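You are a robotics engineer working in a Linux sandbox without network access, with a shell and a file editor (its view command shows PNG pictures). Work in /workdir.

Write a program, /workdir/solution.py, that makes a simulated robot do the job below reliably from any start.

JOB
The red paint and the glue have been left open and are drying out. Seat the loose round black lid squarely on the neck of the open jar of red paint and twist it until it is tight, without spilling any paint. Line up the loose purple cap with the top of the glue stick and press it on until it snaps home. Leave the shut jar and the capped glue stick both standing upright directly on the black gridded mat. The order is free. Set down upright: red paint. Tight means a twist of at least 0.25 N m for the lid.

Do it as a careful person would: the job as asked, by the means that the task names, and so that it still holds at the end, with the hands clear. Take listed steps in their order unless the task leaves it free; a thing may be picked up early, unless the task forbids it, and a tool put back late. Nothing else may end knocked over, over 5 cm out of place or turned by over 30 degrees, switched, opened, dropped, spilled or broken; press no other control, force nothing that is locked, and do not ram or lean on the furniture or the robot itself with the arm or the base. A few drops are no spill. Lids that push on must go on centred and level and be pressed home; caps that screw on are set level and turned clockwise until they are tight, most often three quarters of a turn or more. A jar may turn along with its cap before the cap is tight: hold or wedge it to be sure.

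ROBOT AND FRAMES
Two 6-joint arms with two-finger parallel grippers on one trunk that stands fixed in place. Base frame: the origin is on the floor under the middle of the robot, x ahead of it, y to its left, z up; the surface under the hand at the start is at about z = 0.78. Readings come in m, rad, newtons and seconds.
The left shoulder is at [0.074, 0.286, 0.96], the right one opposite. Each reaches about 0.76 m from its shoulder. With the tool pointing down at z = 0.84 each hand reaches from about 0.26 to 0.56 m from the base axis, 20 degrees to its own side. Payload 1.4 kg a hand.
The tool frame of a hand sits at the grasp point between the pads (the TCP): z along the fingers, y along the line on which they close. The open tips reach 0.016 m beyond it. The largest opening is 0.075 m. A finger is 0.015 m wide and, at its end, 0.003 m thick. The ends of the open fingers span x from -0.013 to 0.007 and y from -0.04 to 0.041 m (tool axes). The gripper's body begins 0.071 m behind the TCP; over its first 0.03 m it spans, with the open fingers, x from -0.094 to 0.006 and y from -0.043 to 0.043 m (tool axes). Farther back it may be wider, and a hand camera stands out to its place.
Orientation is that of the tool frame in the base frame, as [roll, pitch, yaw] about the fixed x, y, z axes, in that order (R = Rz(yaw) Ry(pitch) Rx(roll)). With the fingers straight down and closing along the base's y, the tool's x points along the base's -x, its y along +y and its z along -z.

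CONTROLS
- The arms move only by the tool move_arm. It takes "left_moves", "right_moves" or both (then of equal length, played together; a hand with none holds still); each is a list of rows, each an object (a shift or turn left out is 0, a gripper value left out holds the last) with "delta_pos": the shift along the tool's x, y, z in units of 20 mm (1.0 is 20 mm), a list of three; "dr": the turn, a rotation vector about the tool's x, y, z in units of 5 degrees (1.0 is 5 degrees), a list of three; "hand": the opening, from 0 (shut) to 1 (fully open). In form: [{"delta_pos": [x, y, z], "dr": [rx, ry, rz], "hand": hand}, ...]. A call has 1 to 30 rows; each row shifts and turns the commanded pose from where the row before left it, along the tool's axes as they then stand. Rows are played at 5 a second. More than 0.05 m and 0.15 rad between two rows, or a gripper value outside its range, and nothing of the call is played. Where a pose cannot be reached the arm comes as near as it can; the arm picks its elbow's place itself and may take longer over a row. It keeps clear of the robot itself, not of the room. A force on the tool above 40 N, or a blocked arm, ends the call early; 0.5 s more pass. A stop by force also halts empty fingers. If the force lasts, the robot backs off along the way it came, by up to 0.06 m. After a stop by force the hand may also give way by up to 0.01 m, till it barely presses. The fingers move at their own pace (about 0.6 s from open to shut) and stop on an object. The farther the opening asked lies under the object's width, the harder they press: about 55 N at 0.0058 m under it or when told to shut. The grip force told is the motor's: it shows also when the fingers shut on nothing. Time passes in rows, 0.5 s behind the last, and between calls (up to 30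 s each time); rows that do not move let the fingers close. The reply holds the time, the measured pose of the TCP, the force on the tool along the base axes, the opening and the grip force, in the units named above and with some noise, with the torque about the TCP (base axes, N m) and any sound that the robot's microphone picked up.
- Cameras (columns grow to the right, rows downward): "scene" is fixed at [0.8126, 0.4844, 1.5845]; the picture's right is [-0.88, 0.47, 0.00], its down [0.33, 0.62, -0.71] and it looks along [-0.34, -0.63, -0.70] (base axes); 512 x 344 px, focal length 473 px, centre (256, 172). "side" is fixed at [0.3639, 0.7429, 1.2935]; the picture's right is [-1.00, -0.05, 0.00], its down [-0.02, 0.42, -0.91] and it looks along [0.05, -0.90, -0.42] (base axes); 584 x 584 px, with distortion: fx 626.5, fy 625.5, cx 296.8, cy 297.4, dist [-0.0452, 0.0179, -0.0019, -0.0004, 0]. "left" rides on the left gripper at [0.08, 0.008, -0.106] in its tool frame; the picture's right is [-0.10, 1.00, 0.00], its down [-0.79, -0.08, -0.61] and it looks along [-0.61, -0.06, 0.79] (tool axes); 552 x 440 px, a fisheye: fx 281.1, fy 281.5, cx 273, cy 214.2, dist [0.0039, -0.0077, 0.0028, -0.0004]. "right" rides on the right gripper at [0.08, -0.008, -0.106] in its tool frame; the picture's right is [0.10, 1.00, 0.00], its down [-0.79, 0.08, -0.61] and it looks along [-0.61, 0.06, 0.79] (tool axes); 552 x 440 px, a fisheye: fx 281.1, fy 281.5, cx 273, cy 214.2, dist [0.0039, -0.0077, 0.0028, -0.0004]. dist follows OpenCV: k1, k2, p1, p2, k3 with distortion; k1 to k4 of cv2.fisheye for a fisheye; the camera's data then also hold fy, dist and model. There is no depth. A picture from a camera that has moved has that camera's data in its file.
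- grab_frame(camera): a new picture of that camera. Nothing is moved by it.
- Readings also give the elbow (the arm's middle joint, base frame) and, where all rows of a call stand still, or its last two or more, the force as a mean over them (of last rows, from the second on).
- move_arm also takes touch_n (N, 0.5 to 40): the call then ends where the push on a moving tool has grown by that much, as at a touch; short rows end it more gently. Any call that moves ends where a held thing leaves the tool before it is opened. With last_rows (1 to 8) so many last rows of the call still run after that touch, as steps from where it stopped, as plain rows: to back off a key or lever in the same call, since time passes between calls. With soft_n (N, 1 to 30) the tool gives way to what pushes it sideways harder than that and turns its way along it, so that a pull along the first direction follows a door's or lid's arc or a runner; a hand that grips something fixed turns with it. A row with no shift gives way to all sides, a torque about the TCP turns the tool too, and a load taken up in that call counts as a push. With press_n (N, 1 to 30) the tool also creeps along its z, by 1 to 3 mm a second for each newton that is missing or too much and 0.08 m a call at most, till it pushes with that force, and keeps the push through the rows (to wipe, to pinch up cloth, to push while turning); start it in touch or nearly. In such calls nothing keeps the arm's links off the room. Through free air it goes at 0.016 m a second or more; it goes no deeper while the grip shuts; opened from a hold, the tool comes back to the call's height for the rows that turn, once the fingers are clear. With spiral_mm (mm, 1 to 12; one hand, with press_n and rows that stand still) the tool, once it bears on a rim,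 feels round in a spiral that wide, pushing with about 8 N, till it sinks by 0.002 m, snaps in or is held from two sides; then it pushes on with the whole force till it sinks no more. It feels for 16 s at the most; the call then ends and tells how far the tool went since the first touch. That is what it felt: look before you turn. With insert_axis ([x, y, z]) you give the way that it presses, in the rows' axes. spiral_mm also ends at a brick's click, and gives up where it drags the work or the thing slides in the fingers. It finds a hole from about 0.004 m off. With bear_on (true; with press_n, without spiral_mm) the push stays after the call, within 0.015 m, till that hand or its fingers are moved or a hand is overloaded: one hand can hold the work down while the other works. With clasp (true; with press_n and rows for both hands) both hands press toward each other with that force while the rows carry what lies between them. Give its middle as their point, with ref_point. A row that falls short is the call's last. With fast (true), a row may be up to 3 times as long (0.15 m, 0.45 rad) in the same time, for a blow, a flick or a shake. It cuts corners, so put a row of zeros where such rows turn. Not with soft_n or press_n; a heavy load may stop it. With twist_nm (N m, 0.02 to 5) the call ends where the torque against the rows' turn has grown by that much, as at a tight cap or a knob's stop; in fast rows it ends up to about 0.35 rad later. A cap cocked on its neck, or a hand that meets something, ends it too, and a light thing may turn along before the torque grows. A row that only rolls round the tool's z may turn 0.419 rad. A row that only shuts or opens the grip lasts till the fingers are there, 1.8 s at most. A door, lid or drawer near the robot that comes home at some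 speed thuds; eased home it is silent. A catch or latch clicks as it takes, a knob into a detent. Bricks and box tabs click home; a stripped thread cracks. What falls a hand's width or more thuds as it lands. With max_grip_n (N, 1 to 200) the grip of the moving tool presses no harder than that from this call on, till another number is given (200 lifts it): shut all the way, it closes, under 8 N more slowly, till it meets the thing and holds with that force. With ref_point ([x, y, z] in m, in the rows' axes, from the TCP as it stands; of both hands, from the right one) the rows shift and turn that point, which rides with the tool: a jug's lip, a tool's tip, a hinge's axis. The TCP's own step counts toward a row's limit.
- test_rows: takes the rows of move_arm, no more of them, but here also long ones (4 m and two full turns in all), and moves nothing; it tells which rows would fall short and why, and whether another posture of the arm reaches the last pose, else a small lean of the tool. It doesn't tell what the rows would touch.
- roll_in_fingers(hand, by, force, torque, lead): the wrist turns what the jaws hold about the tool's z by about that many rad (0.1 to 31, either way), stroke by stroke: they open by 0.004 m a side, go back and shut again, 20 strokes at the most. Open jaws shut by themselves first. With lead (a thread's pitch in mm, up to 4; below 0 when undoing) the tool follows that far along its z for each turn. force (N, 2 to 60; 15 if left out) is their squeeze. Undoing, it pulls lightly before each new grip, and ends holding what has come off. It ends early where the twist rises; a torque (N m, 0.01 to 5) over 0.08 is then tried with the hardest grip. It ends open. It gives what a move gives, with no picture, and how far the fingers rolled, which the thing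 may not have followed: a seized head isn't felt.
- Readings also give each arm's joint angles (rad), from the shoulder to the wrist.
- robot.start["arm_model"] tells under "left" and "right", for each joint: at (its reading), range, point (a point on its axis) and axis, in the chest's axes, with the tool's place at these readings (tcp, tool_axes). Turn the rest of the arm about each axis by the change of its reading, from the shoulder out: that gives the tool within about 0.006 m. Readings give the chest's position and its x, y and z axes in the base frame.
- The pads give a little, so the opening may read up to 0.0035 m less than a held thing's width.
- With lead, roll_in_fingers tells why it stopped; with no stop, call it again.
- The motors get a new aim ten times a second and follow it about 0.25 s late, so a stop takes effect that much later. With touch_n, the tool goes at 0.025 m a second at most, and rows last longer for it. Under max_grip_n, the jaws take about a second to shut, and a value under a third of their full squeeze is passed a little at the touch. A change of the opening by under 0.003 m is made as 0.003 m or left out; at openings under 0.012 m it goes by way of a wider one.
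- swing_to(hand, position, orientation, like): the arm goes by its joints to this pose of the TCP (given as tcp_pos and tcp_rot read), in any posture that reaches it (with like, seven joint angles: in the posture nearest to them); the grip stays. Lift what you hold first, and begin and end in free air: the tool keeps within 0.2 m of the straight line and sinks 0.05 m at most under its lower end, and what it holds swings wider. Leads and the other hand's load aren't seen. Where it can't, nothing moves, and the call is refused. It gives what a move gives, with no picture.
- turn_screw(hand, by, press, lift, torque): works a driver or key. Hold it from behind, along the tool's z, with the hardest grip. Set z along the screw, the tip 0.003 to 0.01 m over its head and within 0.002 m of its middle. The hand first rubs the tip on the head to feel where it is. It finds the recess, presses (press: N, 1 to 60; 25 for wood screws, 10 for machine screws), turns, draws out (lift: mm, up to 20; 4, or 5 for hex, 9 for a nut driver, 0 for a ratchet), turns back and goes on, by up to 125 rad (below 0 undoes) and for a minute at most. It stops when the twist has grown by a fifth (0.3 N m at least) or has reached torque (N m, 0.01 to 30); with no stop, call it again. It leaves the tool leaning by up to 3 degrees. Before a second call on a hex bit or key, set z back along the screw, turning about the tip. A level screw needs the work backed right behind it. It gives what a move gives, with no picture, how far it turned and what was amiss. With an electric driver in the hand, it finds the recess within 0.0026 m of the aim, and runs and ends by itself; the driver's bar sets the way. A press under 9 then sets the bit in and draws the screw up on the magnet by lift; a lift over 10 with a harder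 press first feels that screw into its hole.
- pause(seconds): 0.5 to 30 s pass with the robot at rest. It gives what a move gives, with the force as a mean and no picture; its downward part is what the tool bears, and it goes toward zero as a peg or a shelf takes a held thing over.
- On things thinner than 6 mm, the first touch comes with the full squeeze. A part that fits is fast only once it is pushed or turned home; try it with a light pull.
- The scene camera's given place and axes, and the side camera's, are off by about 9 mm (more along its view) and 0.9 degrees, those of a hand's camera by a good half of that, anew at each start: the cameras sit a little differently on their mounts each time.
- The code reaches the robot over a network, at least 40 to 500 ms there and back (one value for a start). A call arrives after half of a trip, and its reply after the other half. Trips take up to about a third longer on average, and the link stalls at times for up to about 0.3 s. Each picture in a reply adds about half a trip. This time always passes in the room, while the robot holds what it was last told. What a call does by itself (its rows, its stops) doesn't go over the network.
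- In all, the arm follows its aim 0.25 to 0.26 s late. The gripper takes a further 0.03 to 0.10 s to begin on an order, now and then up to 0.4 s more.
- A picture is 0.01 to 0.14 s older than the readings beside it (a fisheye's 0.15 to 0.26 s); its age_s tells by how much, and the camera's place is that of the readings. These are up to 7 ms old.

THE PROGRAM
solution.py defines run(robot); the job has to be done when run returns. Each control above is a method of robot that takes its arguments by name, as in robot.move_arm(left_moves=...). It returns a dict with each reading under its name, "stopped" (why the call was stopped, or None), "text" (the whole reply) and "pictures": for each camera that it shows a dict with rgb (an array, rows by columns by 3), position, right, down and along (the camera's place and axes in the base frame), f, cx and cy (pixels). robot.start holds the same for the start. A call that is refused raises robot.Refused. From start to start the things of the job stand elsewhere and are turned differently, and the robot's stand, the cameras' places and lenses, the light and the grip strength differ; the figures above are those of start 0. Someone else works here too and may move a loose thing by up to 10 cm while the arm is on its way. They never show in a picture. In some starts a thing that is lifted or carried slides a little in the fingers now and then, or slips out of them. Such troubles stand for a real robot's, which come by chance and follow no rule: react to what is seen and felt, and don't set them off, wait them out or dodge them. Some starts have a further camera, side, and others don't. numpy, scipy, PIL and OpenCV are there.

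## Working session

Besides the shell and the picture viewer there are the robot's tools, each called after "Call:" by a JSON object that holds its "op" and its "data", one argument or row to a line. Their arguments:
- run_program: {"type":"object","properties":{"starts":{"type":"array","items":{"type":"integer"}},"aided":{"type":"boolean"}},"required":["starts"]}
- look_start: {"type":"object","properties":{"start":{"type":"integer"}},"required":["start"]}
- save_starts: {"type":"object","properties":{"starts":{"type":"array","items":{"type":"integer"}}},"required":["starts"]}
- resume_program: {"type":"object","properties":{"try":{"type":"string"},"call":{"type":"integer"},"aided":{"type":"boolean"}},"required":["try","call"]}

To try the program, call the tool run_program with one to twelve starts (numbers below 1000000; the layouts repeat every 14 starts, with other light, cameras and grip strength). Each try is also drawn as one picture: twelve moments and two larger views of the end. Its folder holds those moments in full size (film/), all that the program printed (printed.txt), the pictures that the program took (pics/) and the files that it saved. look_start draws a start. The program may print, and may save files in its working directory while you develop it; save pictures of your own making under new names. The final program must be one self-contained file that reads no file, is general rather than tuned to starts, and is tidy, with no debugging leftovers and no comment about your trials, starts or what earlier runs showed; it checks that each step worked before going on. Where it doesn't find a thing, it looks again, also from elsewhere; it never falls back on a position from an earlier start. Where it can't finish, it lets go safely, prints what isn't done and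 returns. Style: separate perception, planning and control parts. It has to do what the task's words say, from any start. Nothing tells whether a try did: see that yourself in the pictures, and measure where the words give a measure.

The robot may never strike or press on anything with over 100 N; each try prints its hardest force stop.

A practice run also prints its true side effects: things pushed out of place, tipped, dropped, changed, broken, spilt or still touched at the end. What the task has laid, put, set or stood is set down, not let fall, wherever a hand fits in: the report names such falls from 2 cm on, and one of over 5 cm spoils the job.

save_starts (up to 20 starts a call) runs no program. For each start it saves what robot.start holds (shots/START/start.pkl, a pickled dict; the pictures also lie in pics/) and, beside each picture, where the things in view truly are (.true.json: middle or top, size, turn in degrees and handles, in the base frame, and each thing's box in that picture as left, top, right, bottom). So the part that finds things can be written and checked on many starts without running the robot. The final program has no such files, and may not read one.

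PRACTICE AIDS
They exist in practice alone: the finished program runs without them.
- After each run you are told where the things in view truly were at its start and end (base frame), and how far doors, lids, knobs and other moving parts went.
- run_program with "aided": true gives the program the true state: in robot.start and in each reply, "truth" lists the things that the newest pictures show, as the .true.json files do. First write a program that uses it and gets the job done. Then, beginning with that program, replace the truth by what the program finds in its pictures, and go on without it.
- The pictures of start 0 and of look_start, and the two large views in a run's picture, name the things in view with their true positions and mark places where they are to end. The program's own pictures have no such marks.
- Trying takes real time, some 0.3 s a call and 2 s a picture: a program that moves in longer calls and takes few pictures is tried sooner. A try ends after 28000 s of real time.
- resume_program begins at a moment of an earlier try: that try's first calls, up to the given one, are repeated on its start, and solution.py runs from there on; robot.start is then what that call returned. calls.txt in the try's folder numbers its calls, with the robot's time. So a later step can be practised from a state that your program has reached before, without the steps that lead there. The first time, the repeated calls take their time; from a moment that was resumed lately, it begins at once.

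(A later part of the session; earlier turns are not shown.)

```bash
cd /workdir; ls -la . dev runs; cat dev/base.py
```

```text
.:
total 44
drwxr-xr-x  7 agent agent 4096 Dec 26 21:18 .
drwxr-xr-x 22 root  root  4096 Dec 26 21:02 ..
drwxr-xr-x  2 agent agent 4096 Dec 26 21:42 dev
drwxr-xr-x  2 agent agent 4096 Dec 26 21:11 pics
drwxr-xr-x  7 agent agent 4096 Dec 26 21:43 runs
drwxr-xr-x 22 agent agent 4096 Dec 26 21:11 shots
-rw-r--r--  1 agent agent 8220 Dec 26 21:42 solution.py
drwxr-xr-x  3 agent agent 4096 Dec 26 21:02 start0
-rw-r--r--  1 agent agent  537 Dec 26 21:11 tab.py

dev:
total 62876
drwxr-xr-x 2 agent agent     4096 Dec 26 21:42 .
drwxr-xr-x 7 agent agent     4096 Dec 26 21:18 ..
-rw-r--r-- 1 agent agent     1173 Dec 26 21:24 a1.py
-rw-r--r-- 1 agent agent     1691 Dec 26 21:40 a10.py
-rw-r--r-- 1 agent agent     3415 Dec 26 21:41 a11.py
-rw-r--r-- 1 agent agent      770 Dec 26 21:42 a12.py
-rw-r--r-- 1 agent agent      493 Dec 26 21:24 a2.py
-rw-r--r-- 1 agent agent     1025 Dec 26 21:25 a3.py
-rw-r--r-- 1 agent agent      582 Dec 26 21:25 a4.py
-rw-r--r-- 1 agent agent     1563 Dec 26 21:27 a5.py
-rw-r--r-- 1 agent agent      712 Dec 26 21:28 a6.py
-rw-r--r-- 1 agent agent     1126 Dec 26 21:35 a7.py
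-rw-r--r-- 1 agent agent      882 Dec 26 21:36 a8.py
-rw-r--r-- 1 agent agent     1774 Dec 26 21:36 a9.py
-rw-r--r-- 1 agent agent     6865 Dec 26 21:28 base.py
-rw-r--r-- 1 agent agent     1172 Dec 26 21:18 e2.py
-rw-r--r-- 1 agent agent     2124 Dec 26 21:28 e3.py
-rw-r--r-- 1 agent agent     1355 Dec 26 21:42 e4.py
-rw-r--r-- 1 agent agent     4881 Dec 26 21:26 gt.py
-rw-r--r-- 1 agent agent     1777 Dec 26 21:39 gt2.py
-rw-r--r-- 1 agent agent 20674332 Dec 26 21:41 gt_003_start0.pkl
-rw-r--r-- 1 agent agent 20684970 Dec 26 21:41 gt_003_start3.pkl
-rw-r--r-- 1 agent agent 22901742 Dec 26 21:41 gt_004_start2.pkl
-rw-r--r-- 1 agent agent    20082 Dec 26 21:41 per.py
-rw-r--r-- 1 agent agent      465 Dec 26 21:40 v1.py

runs:
total 28
drwxr-xr-x 7 agent agent 4096 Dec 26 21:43 .
drwxr-xr-x 7 agent agent 4096 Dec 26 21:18 ..
drwxr-xr-x 4 agent agent 4096 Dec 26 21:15 002_start0
drwxr-xr-x 4 agent agent 4096 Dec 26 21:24 003_start0
drwxr-xr-x 4 agent agent 4096 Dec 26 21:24 003_start3
drwxr-xr-x 4 agent agent 4096 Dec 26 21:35 004_start2
drwxr-xr-x 4 agent agent 4096 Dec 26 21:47 005_start2
import numpy as np, time, pickle, os, cv2
from scipy.spatial.transform import Rotation as Rot
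def rv(v): return Rot.from_rotvec(v).as_matrix()
def logR(R): return Rot.from_matrix(R).as_rotvec()
def pose(R,p):
    T=np.eye(4);T[:3,:3]=R;T[:3,3]=p;return T
def inv(T): return pose(T[:3,:3].T,-T[:3,:3].T@T[:3,3])
DOWN=np.diag([-1.,1,-1])
def tool_R(az,tilt):
    return rv([0,0,az])@rv([0,-tilt,0])@DOWN
def read_pose(r,h): return pose(Rot.from_euler('xyz',r[h+'_tcp_rot']).as_matrix(),r[h+'_tcp_pos'])
IDX=[0,1,3,4,5,6]
class Kin:
    def __init__(s,start,h):
        m=start['arm_model'][h]
        c=np.array(start['chest position'])
        s.q0=np.array(m['at'])[IDX]; s.ax=np.array(m['axis'])[IDX]; s.ax/=np.linalg.norm(s.ax,axis=1)[:,None]
        s.pt=np.array(m['point'])[IDX]+c; s.rng=np.array(m['range'])[IDX]
        R=np.array(m['tool_axes']).T; U,_,V=np.linalg.svd(R)
        s.T0=pose(U@V,np.array(m['tcp'])+c)
    def fk(s,q,jac=False):
        T=np.eye(4);A=[];P=[]
        for i in range(6):
            A.append(T[:3,:3]@s.ax[i]);P.append(T[:3,:3]@s.pt[i]+T[:3,3])
            R=cv2.Rodrigues(s.ax[i]*(q[i]-s.q0[i]))[0]
            T=T@pose(R,s.pt[i]-R@s.pt[i])
        T=T@s.T0
        if not jac: return T
        A=np.array(A);P=np.array(P)
        return T,np.vstack([np.cross(A,T[:3,3]-P).T,A.T]),P
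    def ik(s,T,q=None,it=60):
        q=s.q0.copy() if q is None else np.array(q,float)
        W=np.array([1,1,1,.2,.2,.2])
        for _ in range(it):
            C,J,_p=s.fk(q,True)
            e=np.r_[T[:3,3]-C[:3,3],cv2.Rodrigues(T[:3,:3]@C[:3,:3].T)[0].ravel()]*W
            if np.linalg.norm(e)<1e-6: break
            J=J*W[:,None]
            d=np.linalg.solve(J.T@J+1e-5*np.eye(6),J.T@e)
            q=np.clip(q+d*min(1,.4/np.abs(d).max()),s.rng[:,0],s.rng[:,1])
        return q,np.linalg.norm(e)
    def aik(s,T):
        if not hasattr(s,'Z'):
            s.qz=np.array([0,0,1.5,0,np.pi/2,0]);Tz,J,P=s.fk(s.qz,True);A=J[3:].T
            t=np.linalg.lstsq(np.c_[A[4],-A[5]],P[5]-P[4],rcond=None)[0];W=P[4]+A[4]*t[0]
            s.Z=(Tz,A,P,W)
        Tz,A,P,W0=s.Z;D=T@inv(Tz);W=D[:3,:3]@W0+D[:3,3]
        az=np.arctan2(W[1]-P[0][1],W[0]-P[0][0]);Rz=rv([0,0,-az]);R=Rz@D[:3,:3];W=Rz@(W-P[0])+P[0]
        cx=lambda v:complex(v[0],-v[2])
        a5=np.cross(A[3],R@A[5])*np.sign(np.cross(A[3],A[5])@A[4])
        e5=cx(a5)/cx(A[4]);e5/=abs(e5)
        d=cx(W-P[1])-cx(W0-P[3])*e5;u=cx(P[2]-P[1]);f=cx(P[3]-P[2])
        c=(abs(d)**2-abs(u)**2-abs(f)**2)/(2*abs(u)*abs(f))
        if abs(c)>1: return None
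        q3=np.arccos(c)-np.angle(f/u);q2=np.angle(d/(u+f*np.exp(1j*q3)));q4=np.angle(e5*np.exp(-1j*(q2+q3)))
        R=rv([0,-np.angle(e5),0])@R
        ang=lambda ax,a,b:np.arctan2(ax@np.cross(a,b),a@b)
        q5=ang(A[4],A[5],R@A[5]);q6=ang(A[5],A[4],rv(-q5*A[4])@R@A[4])
        return s.qz+[az*np.sign(A[0][2]),q2,q3,q4,q5,q6]
    def margin(s,q): return -9 if q is None else min((q-s.rng[:,0]).min(),(s.rng[:,1]-q).min())
class Arm:
    def __init__(s,robot,h,log):
        s.robot=robot;s.h=h;s.kin=Kin(robot.start,h);s.r=robot.start;s.cmd=read_pose(s.r,h);s.log=log
    def rows(s,poses):
        out=[];C=s.cmd
        for T in poses:
            D=inv(C)@T
            out.append({'delta_pos':(D[:3,3]/.02).tolist(),'dr':(np.degrees(logR(D[:3,:3]))/5).tolist()});C=T
        return out
    def line(s,T,step=.03,turn=.12):
        w=logR(T[:3,:3]@s.cmd[:3,:3].T);d=T[:3,3]-s.cmd[:3,3]
        n=max(1,int(np.ceil(max(np.linalg.norm(d)/step,np.linalg.norm(w)/turn))))
        return [pose(rv(w*k/n)@s.cmd[:3,:3],s.cmd[:3,3]+d*k/n) for k in range(1,n+1)]
    def play(s,poses,hand=None,tag='',**kw):
        for i in range(0,len(poses),30):
            rows=s.rows(poses[i:i+30])
            if hand is not None:
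                for r in rows: r['hand']=hand
            s.r=s.robot.move_arm(**{s.h+'_moves':rows},**kw)
            s.cmd=poses[i:i+30][-1]
            s.note(tag)
            if 'reach' in s.r['text']: print('SHORT',[l for l in s.r['text'].split('\n') if 'reach' in l])
            if s.r['stopped']:
                print('STOP',s.r['stopped']); s.cmd=s.T; break
        return s.r
    def note(s,tag):
        s.log.append(dict(tag=tag,h=s.h,cmd=s.cmd.copy(),r={k:v for k,v in s.r.items() if k not in('pictures','arm_model')}))
    def go(s,T,step=.03,turn=.12,still=0,**kw): return s.play(s.line(T,step,turn)+[T]*still,**kw)
    def goj(s,T,still=0,**kw):
        q0=s.kin.aik(s.cmd);q1=s.kin.aik(T)
        n=2
        while True:
            P=[s.kin.fk(q0+(q1-q0)*k/n) for k in range(1,n)]+[T]
            if all(np.linalg.norm(r['delta_pos'])<1.8 and np.linalg.norm(r['dr'])<1.5 for r in s.rows(P)): break
            n+=1
        return s.play(P+[T]*still,**kw)
    def swing(s,T,tag='swing'):
        s.r=s.robot.swing_to(hand=s.h,position=T[:3,3].tolist(),orientation=Rot.from_matrix(T[:3,:3]).as_euler('xyz').tolist());s.cmd=T;s.note(tag)
    @property
    def T(s): return read_pose(s.r,s.h)
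    def shot(s,cam=None,tag=''):
        cam=cam or s.h
        r=s.robot.grab_frame(camera=cam);p=r['pictures'][cam]
        s.log.append(dict(tag=tag,h=s.h,cam=cam,pic=p,truth=r.get('truth'),cmd=s.cmd.copy(),r={k:v for k,v in s.r.items() if k not in('pictures','arm_model')}))
        return p
class Cam:
    def __init__(s,p):
        s.rgb=p['rgb'];s.f=np.array([p['f'],p.get('fy',p['f'])]);s.c=np.array([p['cx'],p['cy']]);s.model=p.get('model');s.k=np.array(p.get('dist',[0]*5),float)
        U,_,V=np.linalg.svd(np.array([p['right'],p['down'],p['along']]).T)
        s.T=pose(U@V,p['position'])
    def proj_local(s,P):
        x,y,z=P[...,0],P[...,1],P[...,2]
        if s.model=='fisheye':
            r=np.hypot(x,y)+1e-12;t=np.arctan2(r,z);t2=t*t;k=s.k
            g=t*(1+t2*(k[0]+t2*(k[1]+t2*(k[2]+t2*k[3]))))/r
            return np.stack([x*g,y*g],-1)*s.f+s.c
        x=x/z;y=y/z;r2=x*x+y*y;k=s.k
        g=1+r2*(k[0]+r2*(k[1]+r2*k[4]))
        return np.stack([x*g+2*k[2]*x*y+k[3]*(r2+2*x*x),y*g+k[2]*(r2+2*y*y)+2*k[3]*x*y],-1)*s.f+s.c
    def proj(s,P,T=None):
        T=s.T if T is None else T
        return s.proj_local((np.asarray(P)-T[:3,3])@T[:3,:3])
    def rays_local(s,uv):
        m=(np.asarray(uv,float)-s.c)/s.f
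        if s.model=='fisheye':
            d=np.linalg.norm(m,axis=-1)+1e-12;t=d.copy();k=s.k
            for _ in range(5):
                t2=t*t;t=d/(1+t2*(k[0]+t2*(k[1]+t2*(k[2]+t2*k[3]))))
            return np.concatenate([m*(np.sin(t)/d)[...,None],np.cos(t)[...,None]],-1)
        x=m.copy();one=np.ones(m.shape[:-1]+(1,))
        for _ in range(6): x=x+m-(s.proj_local(np.concatenate([x,one],-1))-s.c)/s.f
        v=np.concatenate([x,one],-1);return v/np.linalg.norm(v,axis=-1,keepdims=True)
    def hit(s,uv,z,T=None):
        T=s.T if T is None else T
        d=s.rays_local(uv)@T[:3,:3].T
        return T[:3,3]+d*((z-T[2,3])/d[...,2])[...,None]
```

```bash
cd /workdir; cat dev/per.py; cat dev/a11.py
```

```text
# ---------------------------------------------------------------- geometry
import numpy as np, cv2
from scipy.ndimage import map_coordinates
from scipy.spatial.transform import Rotation

UP = np.array([0.0, 0.0, 1.0])
TABLE_Z = 0.78
MAT_Z = TABLE_Z + 0.006
MAT_HALF = np.array([0.178, 0.254])
GRID_PITCH = 0.0254
TIP = np.array([0.0065, 0.0017, 0.013])   # fingertip's corner nearest the camera; y from the pad outward


def rot(v):
    return cv2.Rodrigues(np.asarray(v, float))[0]


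def rotvec(R):
    return Rotation.from_matrix(R).as_rotvec()


def pose(R, p):
    T = np.eye(4)
    T[:3, :3], T[:3, 3] = R, p
    return T


def inv(T):
    return pose(T[:3, :3].T, -T[:3, :3].T @ T[:3, 3])


def apply(T, points):
    return np.asarray(points) @ T[:3, :3].T + T[:3, 3]


def nudged(T, x):
    """T shifted by x[:3] and turned about its own origin by x[3:], both along the outer axes."""
    return pose(rot(x[3:]) @ T[:3, :3], T[:3, 3] + x[:3])


def unit(v):
    return v / (np.linalg.norm(v, axis=-1, keepdims=True) + 1e-12)


def orthonormal(R):
    U, _, V = np.linalg.svd(R)
    return U @ V


def sigmoid(x):
    return 0.5 + 0.5 * np.tanh(0.5 * x)


def sample(image, uv, smooth=False):
    """Image values at sub-pixel places uv[..., 2]."""
    flat = uv.reshape(-1, 2).astype(np.float32)
    count = len(flat)
    flat = np.concatenate([flat, np.zeros((-count % 256 + 256, 2), np.float32)]).reshape(-1, 256, 2)
    out = cv2.remap(image, flat, None, cv2.INTER_CUBIC if smooth else cv2.INTER_LINEAR,
                    borderMode=cv2.BORDER_REPLICATE)
    return out.reshape((-1,) + image.shape[2:])[:count].reshape(uv.shape[:-1] + image.shape[2:])


def jacobian(function, size, step=1e-5):
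    base = function(np.zeros(size))
    return base, np.stack([(function(d) - base) / step for d in np.eye(size) * step], -1)


RED, PURPLE, WHITE, BLACK, OTHER = range(5)


class Picture:
    """One picture with its lens and its pose T (camera to base)."""

    def __init__(self, data):
        self.rgb = data["rgb"].astype(np.float32)
        self.gray = cv2.cvtColor(self.rgb, cv2.COLOR_RGB2GRAY)
        self.focal = np.array([data["f"], data.get("fy", data["f"])])
        self.centre = np.array([data["cx"], data["cy"]])
        self.fisheye = data.get("model") == "fisheye"
        self.dist = np.array(data.get("dist", np.zeros(5)), float)
        self.T = pose(orthonormal(np.array([data["right"], data["down"], data["along"]]).T), data["position"])
        self.clear = np.zeros(self.gray.shape, np.float32)
        self.clear[3:-3, 3:-3] = 1
        if self.fisheye:
            v, u = np.indices(self.gray.shape)
            self.clear[np.hypot(u - self.centre[0], v - self.centre[1]) > 0.53 * self.gray.shape[1]] = 0
        self._colours = None

    def pixels(self, local):
        x, y, z = local[..., 0], local[..., 1], local[..., 2]
        k = self.dist
        if self.fisheye:
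            r = np.hypot(x, y) + 1e-12
            t = np.arctan2(r, z)
            s = t * t
            gain = t * (1 + s * (k[0] + s * (k[1] + s * (k[2] + s * k[3])))) / r
            return np.stack([x * gain, y * gain], -1) * self.focal + self.centre
        z = np.maximum(z, 1e-3)
        x, y = np.clip(x / z, -1.2, 1.2), np.clip(y / z, -1.2, 1.2)
        s = x * x + y * y
        gain = 1 + s * (k[0] + s * (k[1] + s * k[4]))
        return np.stack([x * gain + 2 * k[2] * x * y + k[3] * (s + 2 * x * x),
                         y * gain + k[2] * (s + 2 * y * y) + 2 * k[3] * x * y], -1) * self.focal + self.centre

    def project(self, points, T=None):
        T = self.T if T is None else T
        return self.pixels((np.asarray(points) - T[:3, 3]) @ T[:3, :3])

    def rays(self, uv):
        """Unit rays in the camera's axes."""
        m = (np.asarray(uv, float) - self.centre) / self.focal
        k = self.dist
        if self.fisheye:
            d = np.linalg.norm(m, axis=-1, keepdims=True) + 1e-12
            t = d
            for _ in range(4):
                s = t * t
                t = d / (1 + s * (k[0] + s * (k[1] + s * (k[2] + s * k[3]))))
            return np.concatenate([m * np.sin(t) / d, np.cos(t)], -1)
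        ray = np.concatenate([m, np.ones(m.shape[:-1] + (1,))], -1)
        for _ in range(5):
            ray[..., :2] += m - (self.pixels(ray) - self.centre) / self.focal
        return unit(ray)

    def on_plane(self, uv, z):
        """Where pixels meet the level plane at z; far away for those that miss it."""
        d = self.rays(uv) @ self.T[:3, :3].T
        return self.T[:3, 3] + d * ((z - self.T[2, 3]) / np.minimum(d[..., 2], -1e-3))[..., None]

    def hide(self, uv, margin):
        """Mark the convex hull of these pixels as not to be trusted."""
        hull = cv2.convexHull(np.round(np.clip(uv, -2000, 2000)).astype(np.int32))
        cv2.fillConvexPoly(self.clear, hull, 0)
        cv2.polylines(self.clear, [hull], True, 0, 2 * margin)

    @property
    def colours(self):
        """Per pixel, how much it looks red, purple, white and black, judged against the wood around."""
        if self._colours is None:
            uv = np.stack(np.meshgrid(np.arange(0, self.gray.shape[1], 3), np.arange(0, self.gray.shape[0], 3)), -1)
            p = self.on_plane(uv, TABLE_Z)
            rgb = self.rgb[::3, ::3]
            wood = ((np.abs(p[..., 0] - 0.45) < 0.2) & (np.abs(p[..., 1]) < 0.45) & (self.clear[::3, ::3] > 0)
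                    & (rgb[..., 0] > 1.2 * rgb[..., 2]) & (rgb[..., 0] < 1.6 * rgb[..., 1]) & (rgb[..., 0] > 90))
            tone = np.median(rgb[wood], 0) if wood.sum() > 50 else np.array([200.0, 158.0, 120.0])
            balance = (np.array([0.78, 0.62, 0.47]) / tone).astype(np.float32)
            r, g, b = cv2.split(cv2.GaussianBlur(self.rgb, (0, 0), 0.6) * balance + np.float32(0.04))
            red = sigmoid((np.log(r / g) - 0.68) / 0.07) * sigmoid((np.log(r / b) - 0.6) / 0.1)
            purple = sigmoid((np.log(b / g) - 0.25) / 0.06) * sigmoid((np.log(r / g) + 0.05) / 0.05)
            plain = (1 - red) * (1 - purple)
            white = plain * sigmoid((np.log(b / r) + 0.3) / 0.04) * sigmoid((g - 0.42) / 0.04)
            black = plain * sigmoid((0.42 - r) / 0.035)
            self._colours = cv2.merge([red, purple, white, black]).astype(np.float32)
        return self._colours


def hide_gripper(picture, mount, gap, margin):
    """Mask out the hand in its own camera's picture; mount is the camera's pose in the tool frame."""
    def hide(corners):
        c = np.array(corners, float)
        edges = c[:, None, None] + (c[None, :, None] - c[:, None, None]) * np.linspace(0, 1, 5)[:, None]
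        picture.hide(picture.project(edges.reshape(-1, 3), mount), margin)
    for side in (-1, 1):
        y = lambda out: side * (gap / 2 + out)
        hide([(0.0065, y(0), 0.013), (0.0065, y(0.002), 0.013), (-0.001, y(0), 0.013),
              (0.006, y(0.0085), -0.016), (-0.02, y(0), -0.016)])
        hide([(0.006, y(0.0085), -0.016), (-0.02, y(0), -0.016), (0.006, y(0), -0.016),
              (0.006, y(0.018), -0.04), (0.006, y(0), -0.045), (-0.045, y(0), -0.045)])
        hide([(0.006, y(0.018), -0.04), (0.006, y(0), -0.045), (-0.045, y(0), -0.045),
              (0.008, y(0.024), -0.075), (-0.094, y(0), -0.071), (-0.094, y(0.024), -0.075)])
    hide([(x, y, z) for x in (-0.094, 0.006) for y in (-0.05, 0.05) for z in (-0.068, -0.1)])
    picture.clear[int(picture.project([0.0, 0.0, -0.08], mount)[1]):] = 0


def find_fingertip(picture, guess):
    """The pixel of a dark fingertip against a bright ground, or None."""
    x0, y0 = int(guess[0]) - 45, int(guess[1]) - 45
    zoom = cv2.resize(picture.gray[y0:y0 + 100, x0:x0 + 90], None, fx=4, fy=4, interpolation=cv2.INTER_CUBIC)
    ground, finger = np.percentile(zoom[:160], 60), np.percentile(zoom[300:], 15)
    count, labels, stats, _ = cv2.connectedComponentsWithStats((zoom < (ground + finger) / 2).astype(np.uint8))
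    if count < 2 or ground < finger + 50:
        return None
    blob = labels == 1 + np.argmax(stats[1:, cv2.CC_STAT_AREA])
    rows, cols = np.nonzero(blob)
    top = rows.min()
    if not 8 < top < 310 or any(blob[top + 4 * d].sum() > 4 * w for d, w in ((2, 9), (10, 20), (20, 32))):
        return None
    return (np.array([cols[rows <= top + 5].mean(), top - 0.5]) + 0.5) / 4 - 0.5 + (x0, y0)


def mount_from_fingertips(picture, mount, gap):
    """The camera's pose in the tool frame that puts both fingertips where they show, or None."""
    tips = np.array([[TIP[0], side * (gap / 2 + TIP[1]), TIP[2]] for side in (-1, 1)])
    seen = [find_fingertip(picture, uv) for uv in picture.project(tips, mount)]
    if any(uv is None for uv in seen):
        return None
    weight = np.diag(1 / np.array([0.005] * 3 + [0.006] * 3) ** 2)
    x = np.zeros(6)
    for _ in range(4):
        e, J = jacobian(lambda d: (picture.project(tips, nudged(mount, x + d)) - seen).ravel() / 0.25, 6)
        x -= np.linalg.solve(J.T @ J + weight, J.T @ e + weight @ x)
    return nudged(mount, x) if x @ weight @ x < 36 else None


class Shape:
    """A round thing: its outline as (radius, height) in mm from foot to top, and the colour up to each next corner."""

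    def __init__(self, name, outline):
        self.name = name
        self.r, self.z = np.array([o[:2] for o in outline], float).T / 1000
        self.colour = np.array([o[2] for o in outline[:-1]])
        self.height, self.radius = self.z.max(), self.r.max()

    def cast(self, eye, rays):
        """Colour of, and distance to, the first surface on each ray (the thing's own frame); OTHER for a miss."""
        d = rays[:, None]
        r0, z0, dr, dz = self.r[:-1], self.z[:-1], np.diff(self.r), np.diff(self.z)
        flat = np.abs(dz) < 1e-7
        slope = dr / np.where(flat, 1, dz)
        radius0, growth = r0 + slope * (eye[2] - z0), slope * d[..., 2]
        a = d[..., 0] ** 2 + d[..., 1] ** 2 - growth ** 2 + 1e-14
        b = eye[0] * d[..., 0] + eye[1] * d[..., 1] - radius0 * growth
        disc = b * b - a * (eye[0] ** 2 + eye[1] ** 2 - radius0 ** 2)
        root = np.sqrt(np.maximum(disc, 0))
        level = (z0 - eye[2]) / (d[..., 2] + 1e-14)
        best = np.full(level.shape, np.inf)
        for sign in (-1, 1):
            t = np.where(flat, level, (-b + sign * root) / a)
            p = eye + d * t[..., None]
            part = np.where(flat, (np.hypot(p[..., 0], p[..., 1]) - r0) / (dr + 1e-14), (p[..., 2] - z0) / (dz + 1e-14))
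            best = np.minimum(best, np.where((flat | (disc > 0)) & (t > 0) & (part >= 0) & (part <= 1), t, np.inf))
        depth = best.min(1)
        return np.where(np.isfinite(depth), self.colour[best.argmin(1)], OTHER), depth

    def edges(self, eye, spacing):
        """Points and directions along the rims and the side contours seen from eye."""
        points, along = [], []
        for r, z in zip(self.r, self.z):
            if r > 0:
                a = np.linspace(0, 2 * np.pi, max(16, int(2 * np.pi * r / spacing)), endpoint=False)
                points.append(np.c_[r * np.cos(a), r * np.sin(a), np.full(len(a), z)])
                along.append(np.c_[-np.sin(a), np.cos(a), np.zeros(len(a))])
        for r, z, dr, dz in zip(self.r, self.z, np.diff(self.r), np.diff(self.z)):
            cosine = (r + dr / dz * (eye[2] - z)) / np.hypot(eye[0], eye[1]) if dz > 0 else 2
            if abs(cosine) < 1:
                count = max(1, int(dz / spacing))
                f = (np.arange(count) + 0.5)[:, None] / count
                for a in np.arctan2(eye[1], eye[0]) + np.arccos(cosine) * np.array([-1, 1]):
                    step = np.array([dr * np.cos(a), dr * np.sin(a), dz])
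                    points.append(np.array([r * np.cos(a), r * np.sin(a), z]) + f * step)
                    along.append(np.tile(unit(step), (count, 1)))
        return np.concatenate(points), np.concatenate(along)


def cast_scene(picture, things, uv):
    """Colour, distance and index of the nearest of things [(shape, pose)] at each pixel."""
    rays = picture.rays(uv) @ picture.T[:3, :3].T
    hits = [shape.cast(apply(inv(T), picture.T[:3, 3]), rays @ T[:3, :3]) for shape, T in things]
    colours, depths = np.array([h[0] for h in hits]), np.array([h[1] for h in hits])
    first = depths.argmin(0)
    return colours[first, np.arange(len(uv))], depths.min(0), first


def match_edges(picture, shape, T, reach, others=()):
    """Find the thing's colour edges within reach pixels of where pose T puts them.

    Returns the edge points (own frame), the pixels found, the edges' normals, and how many were looked for."""
    eye = apply(inv(T), picture.T[:3, 3])
    points, along = shape.edges(eye, 2.5 * np.linalg.norm(eye) / picture.focal[0])
    uv = picture.project(apply(T, points))
    tangent = unit(picture.project(apply(T, points + 1e-4 * along)) - uv)
    normal = np.c_[-tangent[:, 1], tangent[:, 0]]
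    scene = [(shape, T)] + list(others)
    near, far = ([cast_scene(picture, scene, uv + s * d * normal) for s in (-1, 1)] for d in (0.1, 1.8))
    distance = np.linalg.norm(points - eye, axis=1)
    keep = ((near[0][0] != near[1][0]) & (near[0][0] == far[0][0]) & (near[1][0] == far[1][0])
            & (np.minimum(near[0][1], near[1][1]) > distance - 0.003)
            & (sample(picture.clear, uv) > 0.99))
    points, uv, normal = points[keep], uv[keep], normal[keep]
    sides = [near[0][0][keep], near[1][0][keep]]
    steps = np.arange(-np.ceil(reach) - 2, np.ceil(reach) + 2.1, 0.5)
    line = uv[:, None] + normal[:, None] * steps[:, None]
    rgb, colours = sample(picture.rgb, line, True), sample(picture.colours, line)
    strength = np.linalg.norm(rgb[:, 5:-3] - rgb[:, 3:-5], axis=-1) + np.linalg.norm(rgb[:, 6:-2] - rgb[:, 2:-6], axis=-1) / 2
    index = np.arange(len(uv))
    score = np.minimum(strength, 60) + 0.1 * strength
    for mine, theirs, window in ((sides[0], sides[1], slice(0, -8)), (sides[1], sides[0], slice(8, None))):
        like = colours[index, window, np.where(mine == OTHER, theirs, mine)]
        score *= np.where((mine == OTHER)[:, None], 1 - like, like)
    score[:, 1:-1] *= (strength[:, 1:-1] >= strength[:, 2:]) & (strength[:, 1:-1] >= strength[:, :-2])
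    score[:, [0, -1]] = 0
    best = np.clip((score / (1 + (steps[4:-4] / reach) ** 2)).argmax(1), 1, score.shape[1] - 2)
    a, b, c = (strength[index, best + k] for k in (-1, 0, 1))
    offset = steps[4:-4][best] + 0.25 * (a - c) / np.minimum(a - 2 * b + c, -1e-6)
    found = uv + normal * offset[:, None]
    good = (score[index, best] > 8) & (sample(picture.clear, found) > 0.99)
    return points[good], found[good], normal[good], len(uv)


def grid_lines():
    """Points on the mat's grid lines between the crossings, and the direction across each line."""
    points, across = [], []
    for f in (0.25, 0.5, 0.75):
        for i in range(-6, 7):
            points += [(i, j + f, 0) for j in range(-9, 9)]
            across += [(1, 0, 0)] * 18
        for j in range(-9, 10):
            points += [(i + f, j, 0) for i in range(-6, 6)]
            across += [(0, 1, 0)] * 12
    return np.array(points) * GRID_PITCH, np.array(across, float)


GRID_POINTS, GRID_ACROSS = grid_lines()


def ridges(picture):
    """How much each pixel looks like a thin bright line on a dark ground."""
    fine = cv2.GaussianBlur(picture.gray, (0, 0), 0.8)
    dark = cv2.erode(fine, np.ones((7, 7))) < 120
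    return (fine - cv2.GaussianBlur(picture.gray, (0, 0), 2.5)) * dark * picture.clear


def match_grid(picture, ridge, T, mat, share):
    """Find the grid lines within a share of their pitch of where camera pose T and mat pose mat put them."""
    points, across = apply(mat, GRID_POINTS), GRID_ACROSS @ mat[:3, :3].T
    uv = picture.project(points, T)
    tangent = unit(picture.project(points + 1e-3 * np.cross(UP, across), T) - uv)
    normal = np.c_[-tangent[:, 1], tangent[:, 0]]
    pitch = np.abs(((picture.project(points + 1e-3 * across, T) - uv) * normal).sum(1)) * GRID_PITCH * 1e3
    keep = (pitch > 5) & (sample(picture.clear, uv) > 0.99)
    points, uv, normal, reach = points[keep], uv[keep], normal[keep], np.maximum(pitch[keep] * share, 1.5)
    steps = np.linspace(-1, 1, 17)
    values = sample(ridge, uv[:, None] + normal[:, None] * (steps * reach[:, None])[..., None], True)
    peak = values.argmax(1)
    good = (peak > 0) & (peak < 16) & (values.max(1) > 3)
    a, b, c = (values[good, peak[good] + k] for k in (-1, 0, 1))
    offset = (steps[peak[good]] + (a - c) / np.minimum(a - 2 * b + c, -1e-6) / 16) * reach[good]
    return points[good], uv[good] + normal[good] * offset[:, None], normal[good], len(uv)


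def square_to_grid(picture, mat):
    """The camera's orientation that makes the straight edges on and near the mat run along its sides."""
    smooth = cv2.GaussianBlur(picture.gray, (0, 0), 0.7)
    gx, gy = cv2.Scharr(smooth, -1, 1, 0) / 32, cv2.Scharr(smooth, -1, 0, 1) / 32
    xx, xy, yy = (cv2.GaussianBlur(m, (0, 0), 1.5) for m in (gx * gx, gx * gy, gy * gy))
    straight = np.hypot(xx - yy, 2 * xy) > 0.8 * (xx + yy)
    v, u = np.nonzero(straight & (gx * gx + gy * gy > 6) & (cv2.erode(picture.clear, np.ones((5, 5))) > 0))
    uv = np.c_[u, v].astype(float)
    near = (np.abs(apply(inv(mat), picture.on_plane(uv, MAT_Z))[:, :2]) < MAT_HALF + 0.04).all(1)
    angle = 0.5 * np.arctan2(2 * xy, xx - yy)[v, u][near]
    uv = uv[near]
    rays = picture.rays(uv) @ picture.T[:3, :3].T
    planes = unit(np.cross(rays, picture.rays(uv + 0.5 * np.c_[-np.sin(angle), np.cos(angle)]) @ picture.T[:3, :3].T))

    def angles(turn):
        axes = rot(turn).T @ mat[:3, :2]
        return planes @ axes / np.sqrt(1.001 - (rays @ axes) ** 2)

    turn = np.zeros(3)
    for scale in (0.15, 0.1, 0.1, 0.07, 0.05, 0.05, 0.04, 0.04, 0.03, 0.03):
        e, J = jacobian(lambda d: angles(turn + d), 3)
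        pick = np.arange(len(e)), np.abs(e).argmin(1)
        e, J = e[pick], J[pick]
        w = 1 / (1 + (e / scale) ** 2) ** 2
        turn -= np.linalg.solve((J.T * w) @ J + 0.3 * np.eye(3), (J.T * w) @ e + 0.3 * turn)
    return rot(turn) @ picture.T[:3, :3]


def slide_onto_grid(picture, ridge, T, mat, span):
    """The shift of camera pose T, up to span each way, that lays the mat's lines and rim best on the picture."""
    run = np.linspace(-0.9, 0.9, 24)[:, None]
    outward = np.repeat([[-1.0, 0, 0], [0, -1, 0], [0, 1, 0]], 24, 0)
    rim = np.concatenate([[-1, 0] + run * [0, 1], [-0.5, -1] + run * [0.5, 0], [-0.5, 1] + run * [0.5, 0]]) * MAT_HALF
    rim = np.c_[rim, np.full(len(rim), -0.004)]
    lines, outer, inner = (apply(mat, p) for p in (GRID_POINTS[len(GRID_POINTS) // 3:][:500], rim + 0.006 * outward, rim - 0.006 * outward))
    lines = lines[sample(picture.clear, picture.project(lines, T)) > 0]
    level = np.arange(-span, span + 1e-4, 0.002)
    shifts = np.stack(np.meshgrid(level, level, np.arange(-0.8 * span, 0.8 * span + 1e-4, 0.003)), -1).reshape(-1, 1, 3)
    ridge = np.clip(ridge, -12, 12)
    out_uv, in_uv = picture.project(outer - shifts, T), picture.project(inner - shifts, T)
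    step = np.clip(sample(picture.gray, out_uv) - sample(picture.gray, in_uv), 0, 80) * sample(picture.clear, in_uv) * sample(picture.clear, out_uv)
    score = sample(ridge, picture.project(lines - shifts, T)).sum(1) + 0.25 * step.sum(1)
    return pose(T[:3, :3], T[:3, 3] + shifts[score.argmax(), 0])


def lock_onto_grid(picture, ridge, T, mat):
    """Refine camera pose T on the grid. Returns the pose, its information matrix, the lines hit and their share."""
    for share in (0.3, 0.2, 0.15, 0.1, 0.1):
        points, found, normal, tried = match_grid(picture, ridge, T, mat, share)
        if len(points) < 30:
            return T, np.zeros((6, 6)), 0, 0.0
        for _ in range(3):
            e, J = jacobian(lambda x: ((picture.project(points, nudged(T, x)) - found) * normal).sum(1), 6)
            w = 1 / (1 + (e / (5 * share)) ** 2) ** 2
            H = (J.T * w) @ J
            T = nudged(T, -np.linalg.solve(H + np.diag([1e4] * 3 + [1e3] * 3), (J.T * w) @ e))
    hits = int((np.abs(e) < 0.5).sum())
    return T, H, hits, hits / tried
from gt2 import *
from scipy.optimize import least_squares
np.set_printoptions(precision=2,suppress=True,linewidth=200)
def jar(p): return Shape('brick red paint jar',[(0,0,RED),(p[0]-2,0,RED),(p[0],p[1],RED),(p[0],p[2],RED),(p[3],p[4],RED),(p[5],p[7],BLACK),(p[6],p[7],BLACK),(p[6],p[8],BLACK),(p[5],p[8],RED),(p[5],p[9],RED),(p[5]-2,p[9],RED),(p[5]-2,30,RED),(0,30)])
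def stick(p): return Shape('glue stick',[(0,0,PURPLE),(p[0],0,PURPLE),(p[0],p[1],WHITE),(p[0],p[2],PURPLE),(p[0],p[3],PURPLE),(p[4],p[3],PURPLE),(p[4],p[5],PURPLE),(p[6],p[5],WHITE),(p[6],p[7],WHITE),(0,p[7])])
def cap(p): return Shape('glue stick cap',[(0,0,PURPLE),(p[0],0,PURPLE),(p[0],p[1],PURPLE),(0,p[1])])
def lid(p): return Shape('lid',[(0,0,BLACK),(p[0],0,BLACK),(p[0],p[1]-.8,BLACK),(p[0]-.8,p[1],BLACK),(0,p[1])])
MOD=[(jar,[27,2.5,33,24,39,19.5,22,42.5,45,58]),(stick,[11.5,12,55,61,9.7,72,8.3,80]),(cap,[11.5,26]),(lid,[23,13])]
data=[]
for f in('gt_004_start2.pkl','gt_003_start0.pkl','gt_003_start3.pkl'):
    st,L=pickle.load(open(f,'rb'));th={t['name']:t for t in st['truth']}
    for e in L:
        if e['n']>300 and e['sh']>.5 and abs(e['T'][1,3]-e['pic']['position'][1])<.016:
            p=Picture(e['pic']);p.T=e['T'];hide_gripper(p,e['M'],e['r'][e['cam']+'_finger_gap'],3);data.append((p,th))
tiles=[]
for fn,p0 in MOD:
    par=np.array(p0,float);name=fn(par).name
    V=[]
    for p,th in data:
        T=pose(np.eye(3),np.r_[th[name]['centre'][:2],.78]);uv=p.project(T[:3,3]+[0,0,.02]);d=np.linalg.norm(p.T[:3,3]-T[:3,3]-[0,0,.02])
        if d<.235 and 20<uv[0]<530 and 15<uv[1]<300: V.append([p,T,d])
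    V=sorted(V,key=lambda v:v[2])[:14]
    for reach in(5,4,3,2,2,1.5):
        S=fn(par);obs=[]
        for p,T,d in V:
            P,m,n,tr=match_edges(p,S,T,reach)
            r=np.hypot(P[:,0],P[:,1]);a=np.c_[S.r,S.z];b=np.diff(a,axis=0)
            q=np.c_[r,P[:,2]][:,None]-a[:-1];f=np.clip((q*b).sum(2)/(b*b).sum(1),0,1);k=np.linalg.norm(q-f[...,None]*b,axis=2).argmin(1)
            obs.append((k,f[np.arange(len(k)),k],P[:,:2]/r[:,None],m,n,tr))
        def res(x,raw=0):
            S=fn(x[:len(par)]);o=[]
            for i,((p,T,d),(k,f,u,m,n,tr)) in enumerate(zip(V,obs)):
                r=S.r[k]*(1-f)+S.r[k+1]*f;z=S.z[k]*(1-f)+S.z[k+1]*f
                o.append(((p.project(apply(T,np.c_[u*r[:,None],z])+x[len(par)+3*i:][:3]*1e-3)-m)*n).sum(1))
            if raw: return o
            return np.r_[np.concatenate(o),(x[len(par):].reshape(-1,3)*[.05,.05,3]).ravel(),(x[:len(par)]-p0)*.2]
        x=least_squares(res,np.r_[par,np.zeros(3*len(V))],loss='cauchy',f_scale=.4).x;par=x[:len(par)]
        for i,v in enumerate(V): v[1][:2,3]+=x[len(par)+3*i:][:2]*1e-3
    print(name,par,'med',[round(float(np.median(np.abs(o))),2) if len(o) else 0 for o in res(x,1)],[(len(o[0]),o[5]) for o in obs][:6])
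    S=fn(par)
    for (p,T,d),o in list(zip(V,obs))[:6:1]:
        c=p.project(T[:3,3]+[0,0,S.height/2]);w=int(max(S.height,2*S.radius)*281/d*.62);k=290/(2*w)
        A=np.array([[k,0,145-k*c[0]],[0,k,145-k*c[1]]]);im=cv2.warpAffine(p.rgb,A,(290,290),flags=cv2.INTER_CUBIC).clip(0,255).astype(np.uint8)
        P,m,n,tr=match_edges(p,S,T,1.5)
        for u in p.project(apply(T,P)): cv2.circle(im,tuple(np.round(A@np.r_[u,1]).astype(int)),1,(0,255,0),-1)
        tiles.append(im)
tiles+=[tiles[0]*0]*6
cv2.imwrite('../pics/z.png',np.vstack([np.hstack(tiles[i:i+6]) for i in range(0,24,6)])[...,::-1])
```

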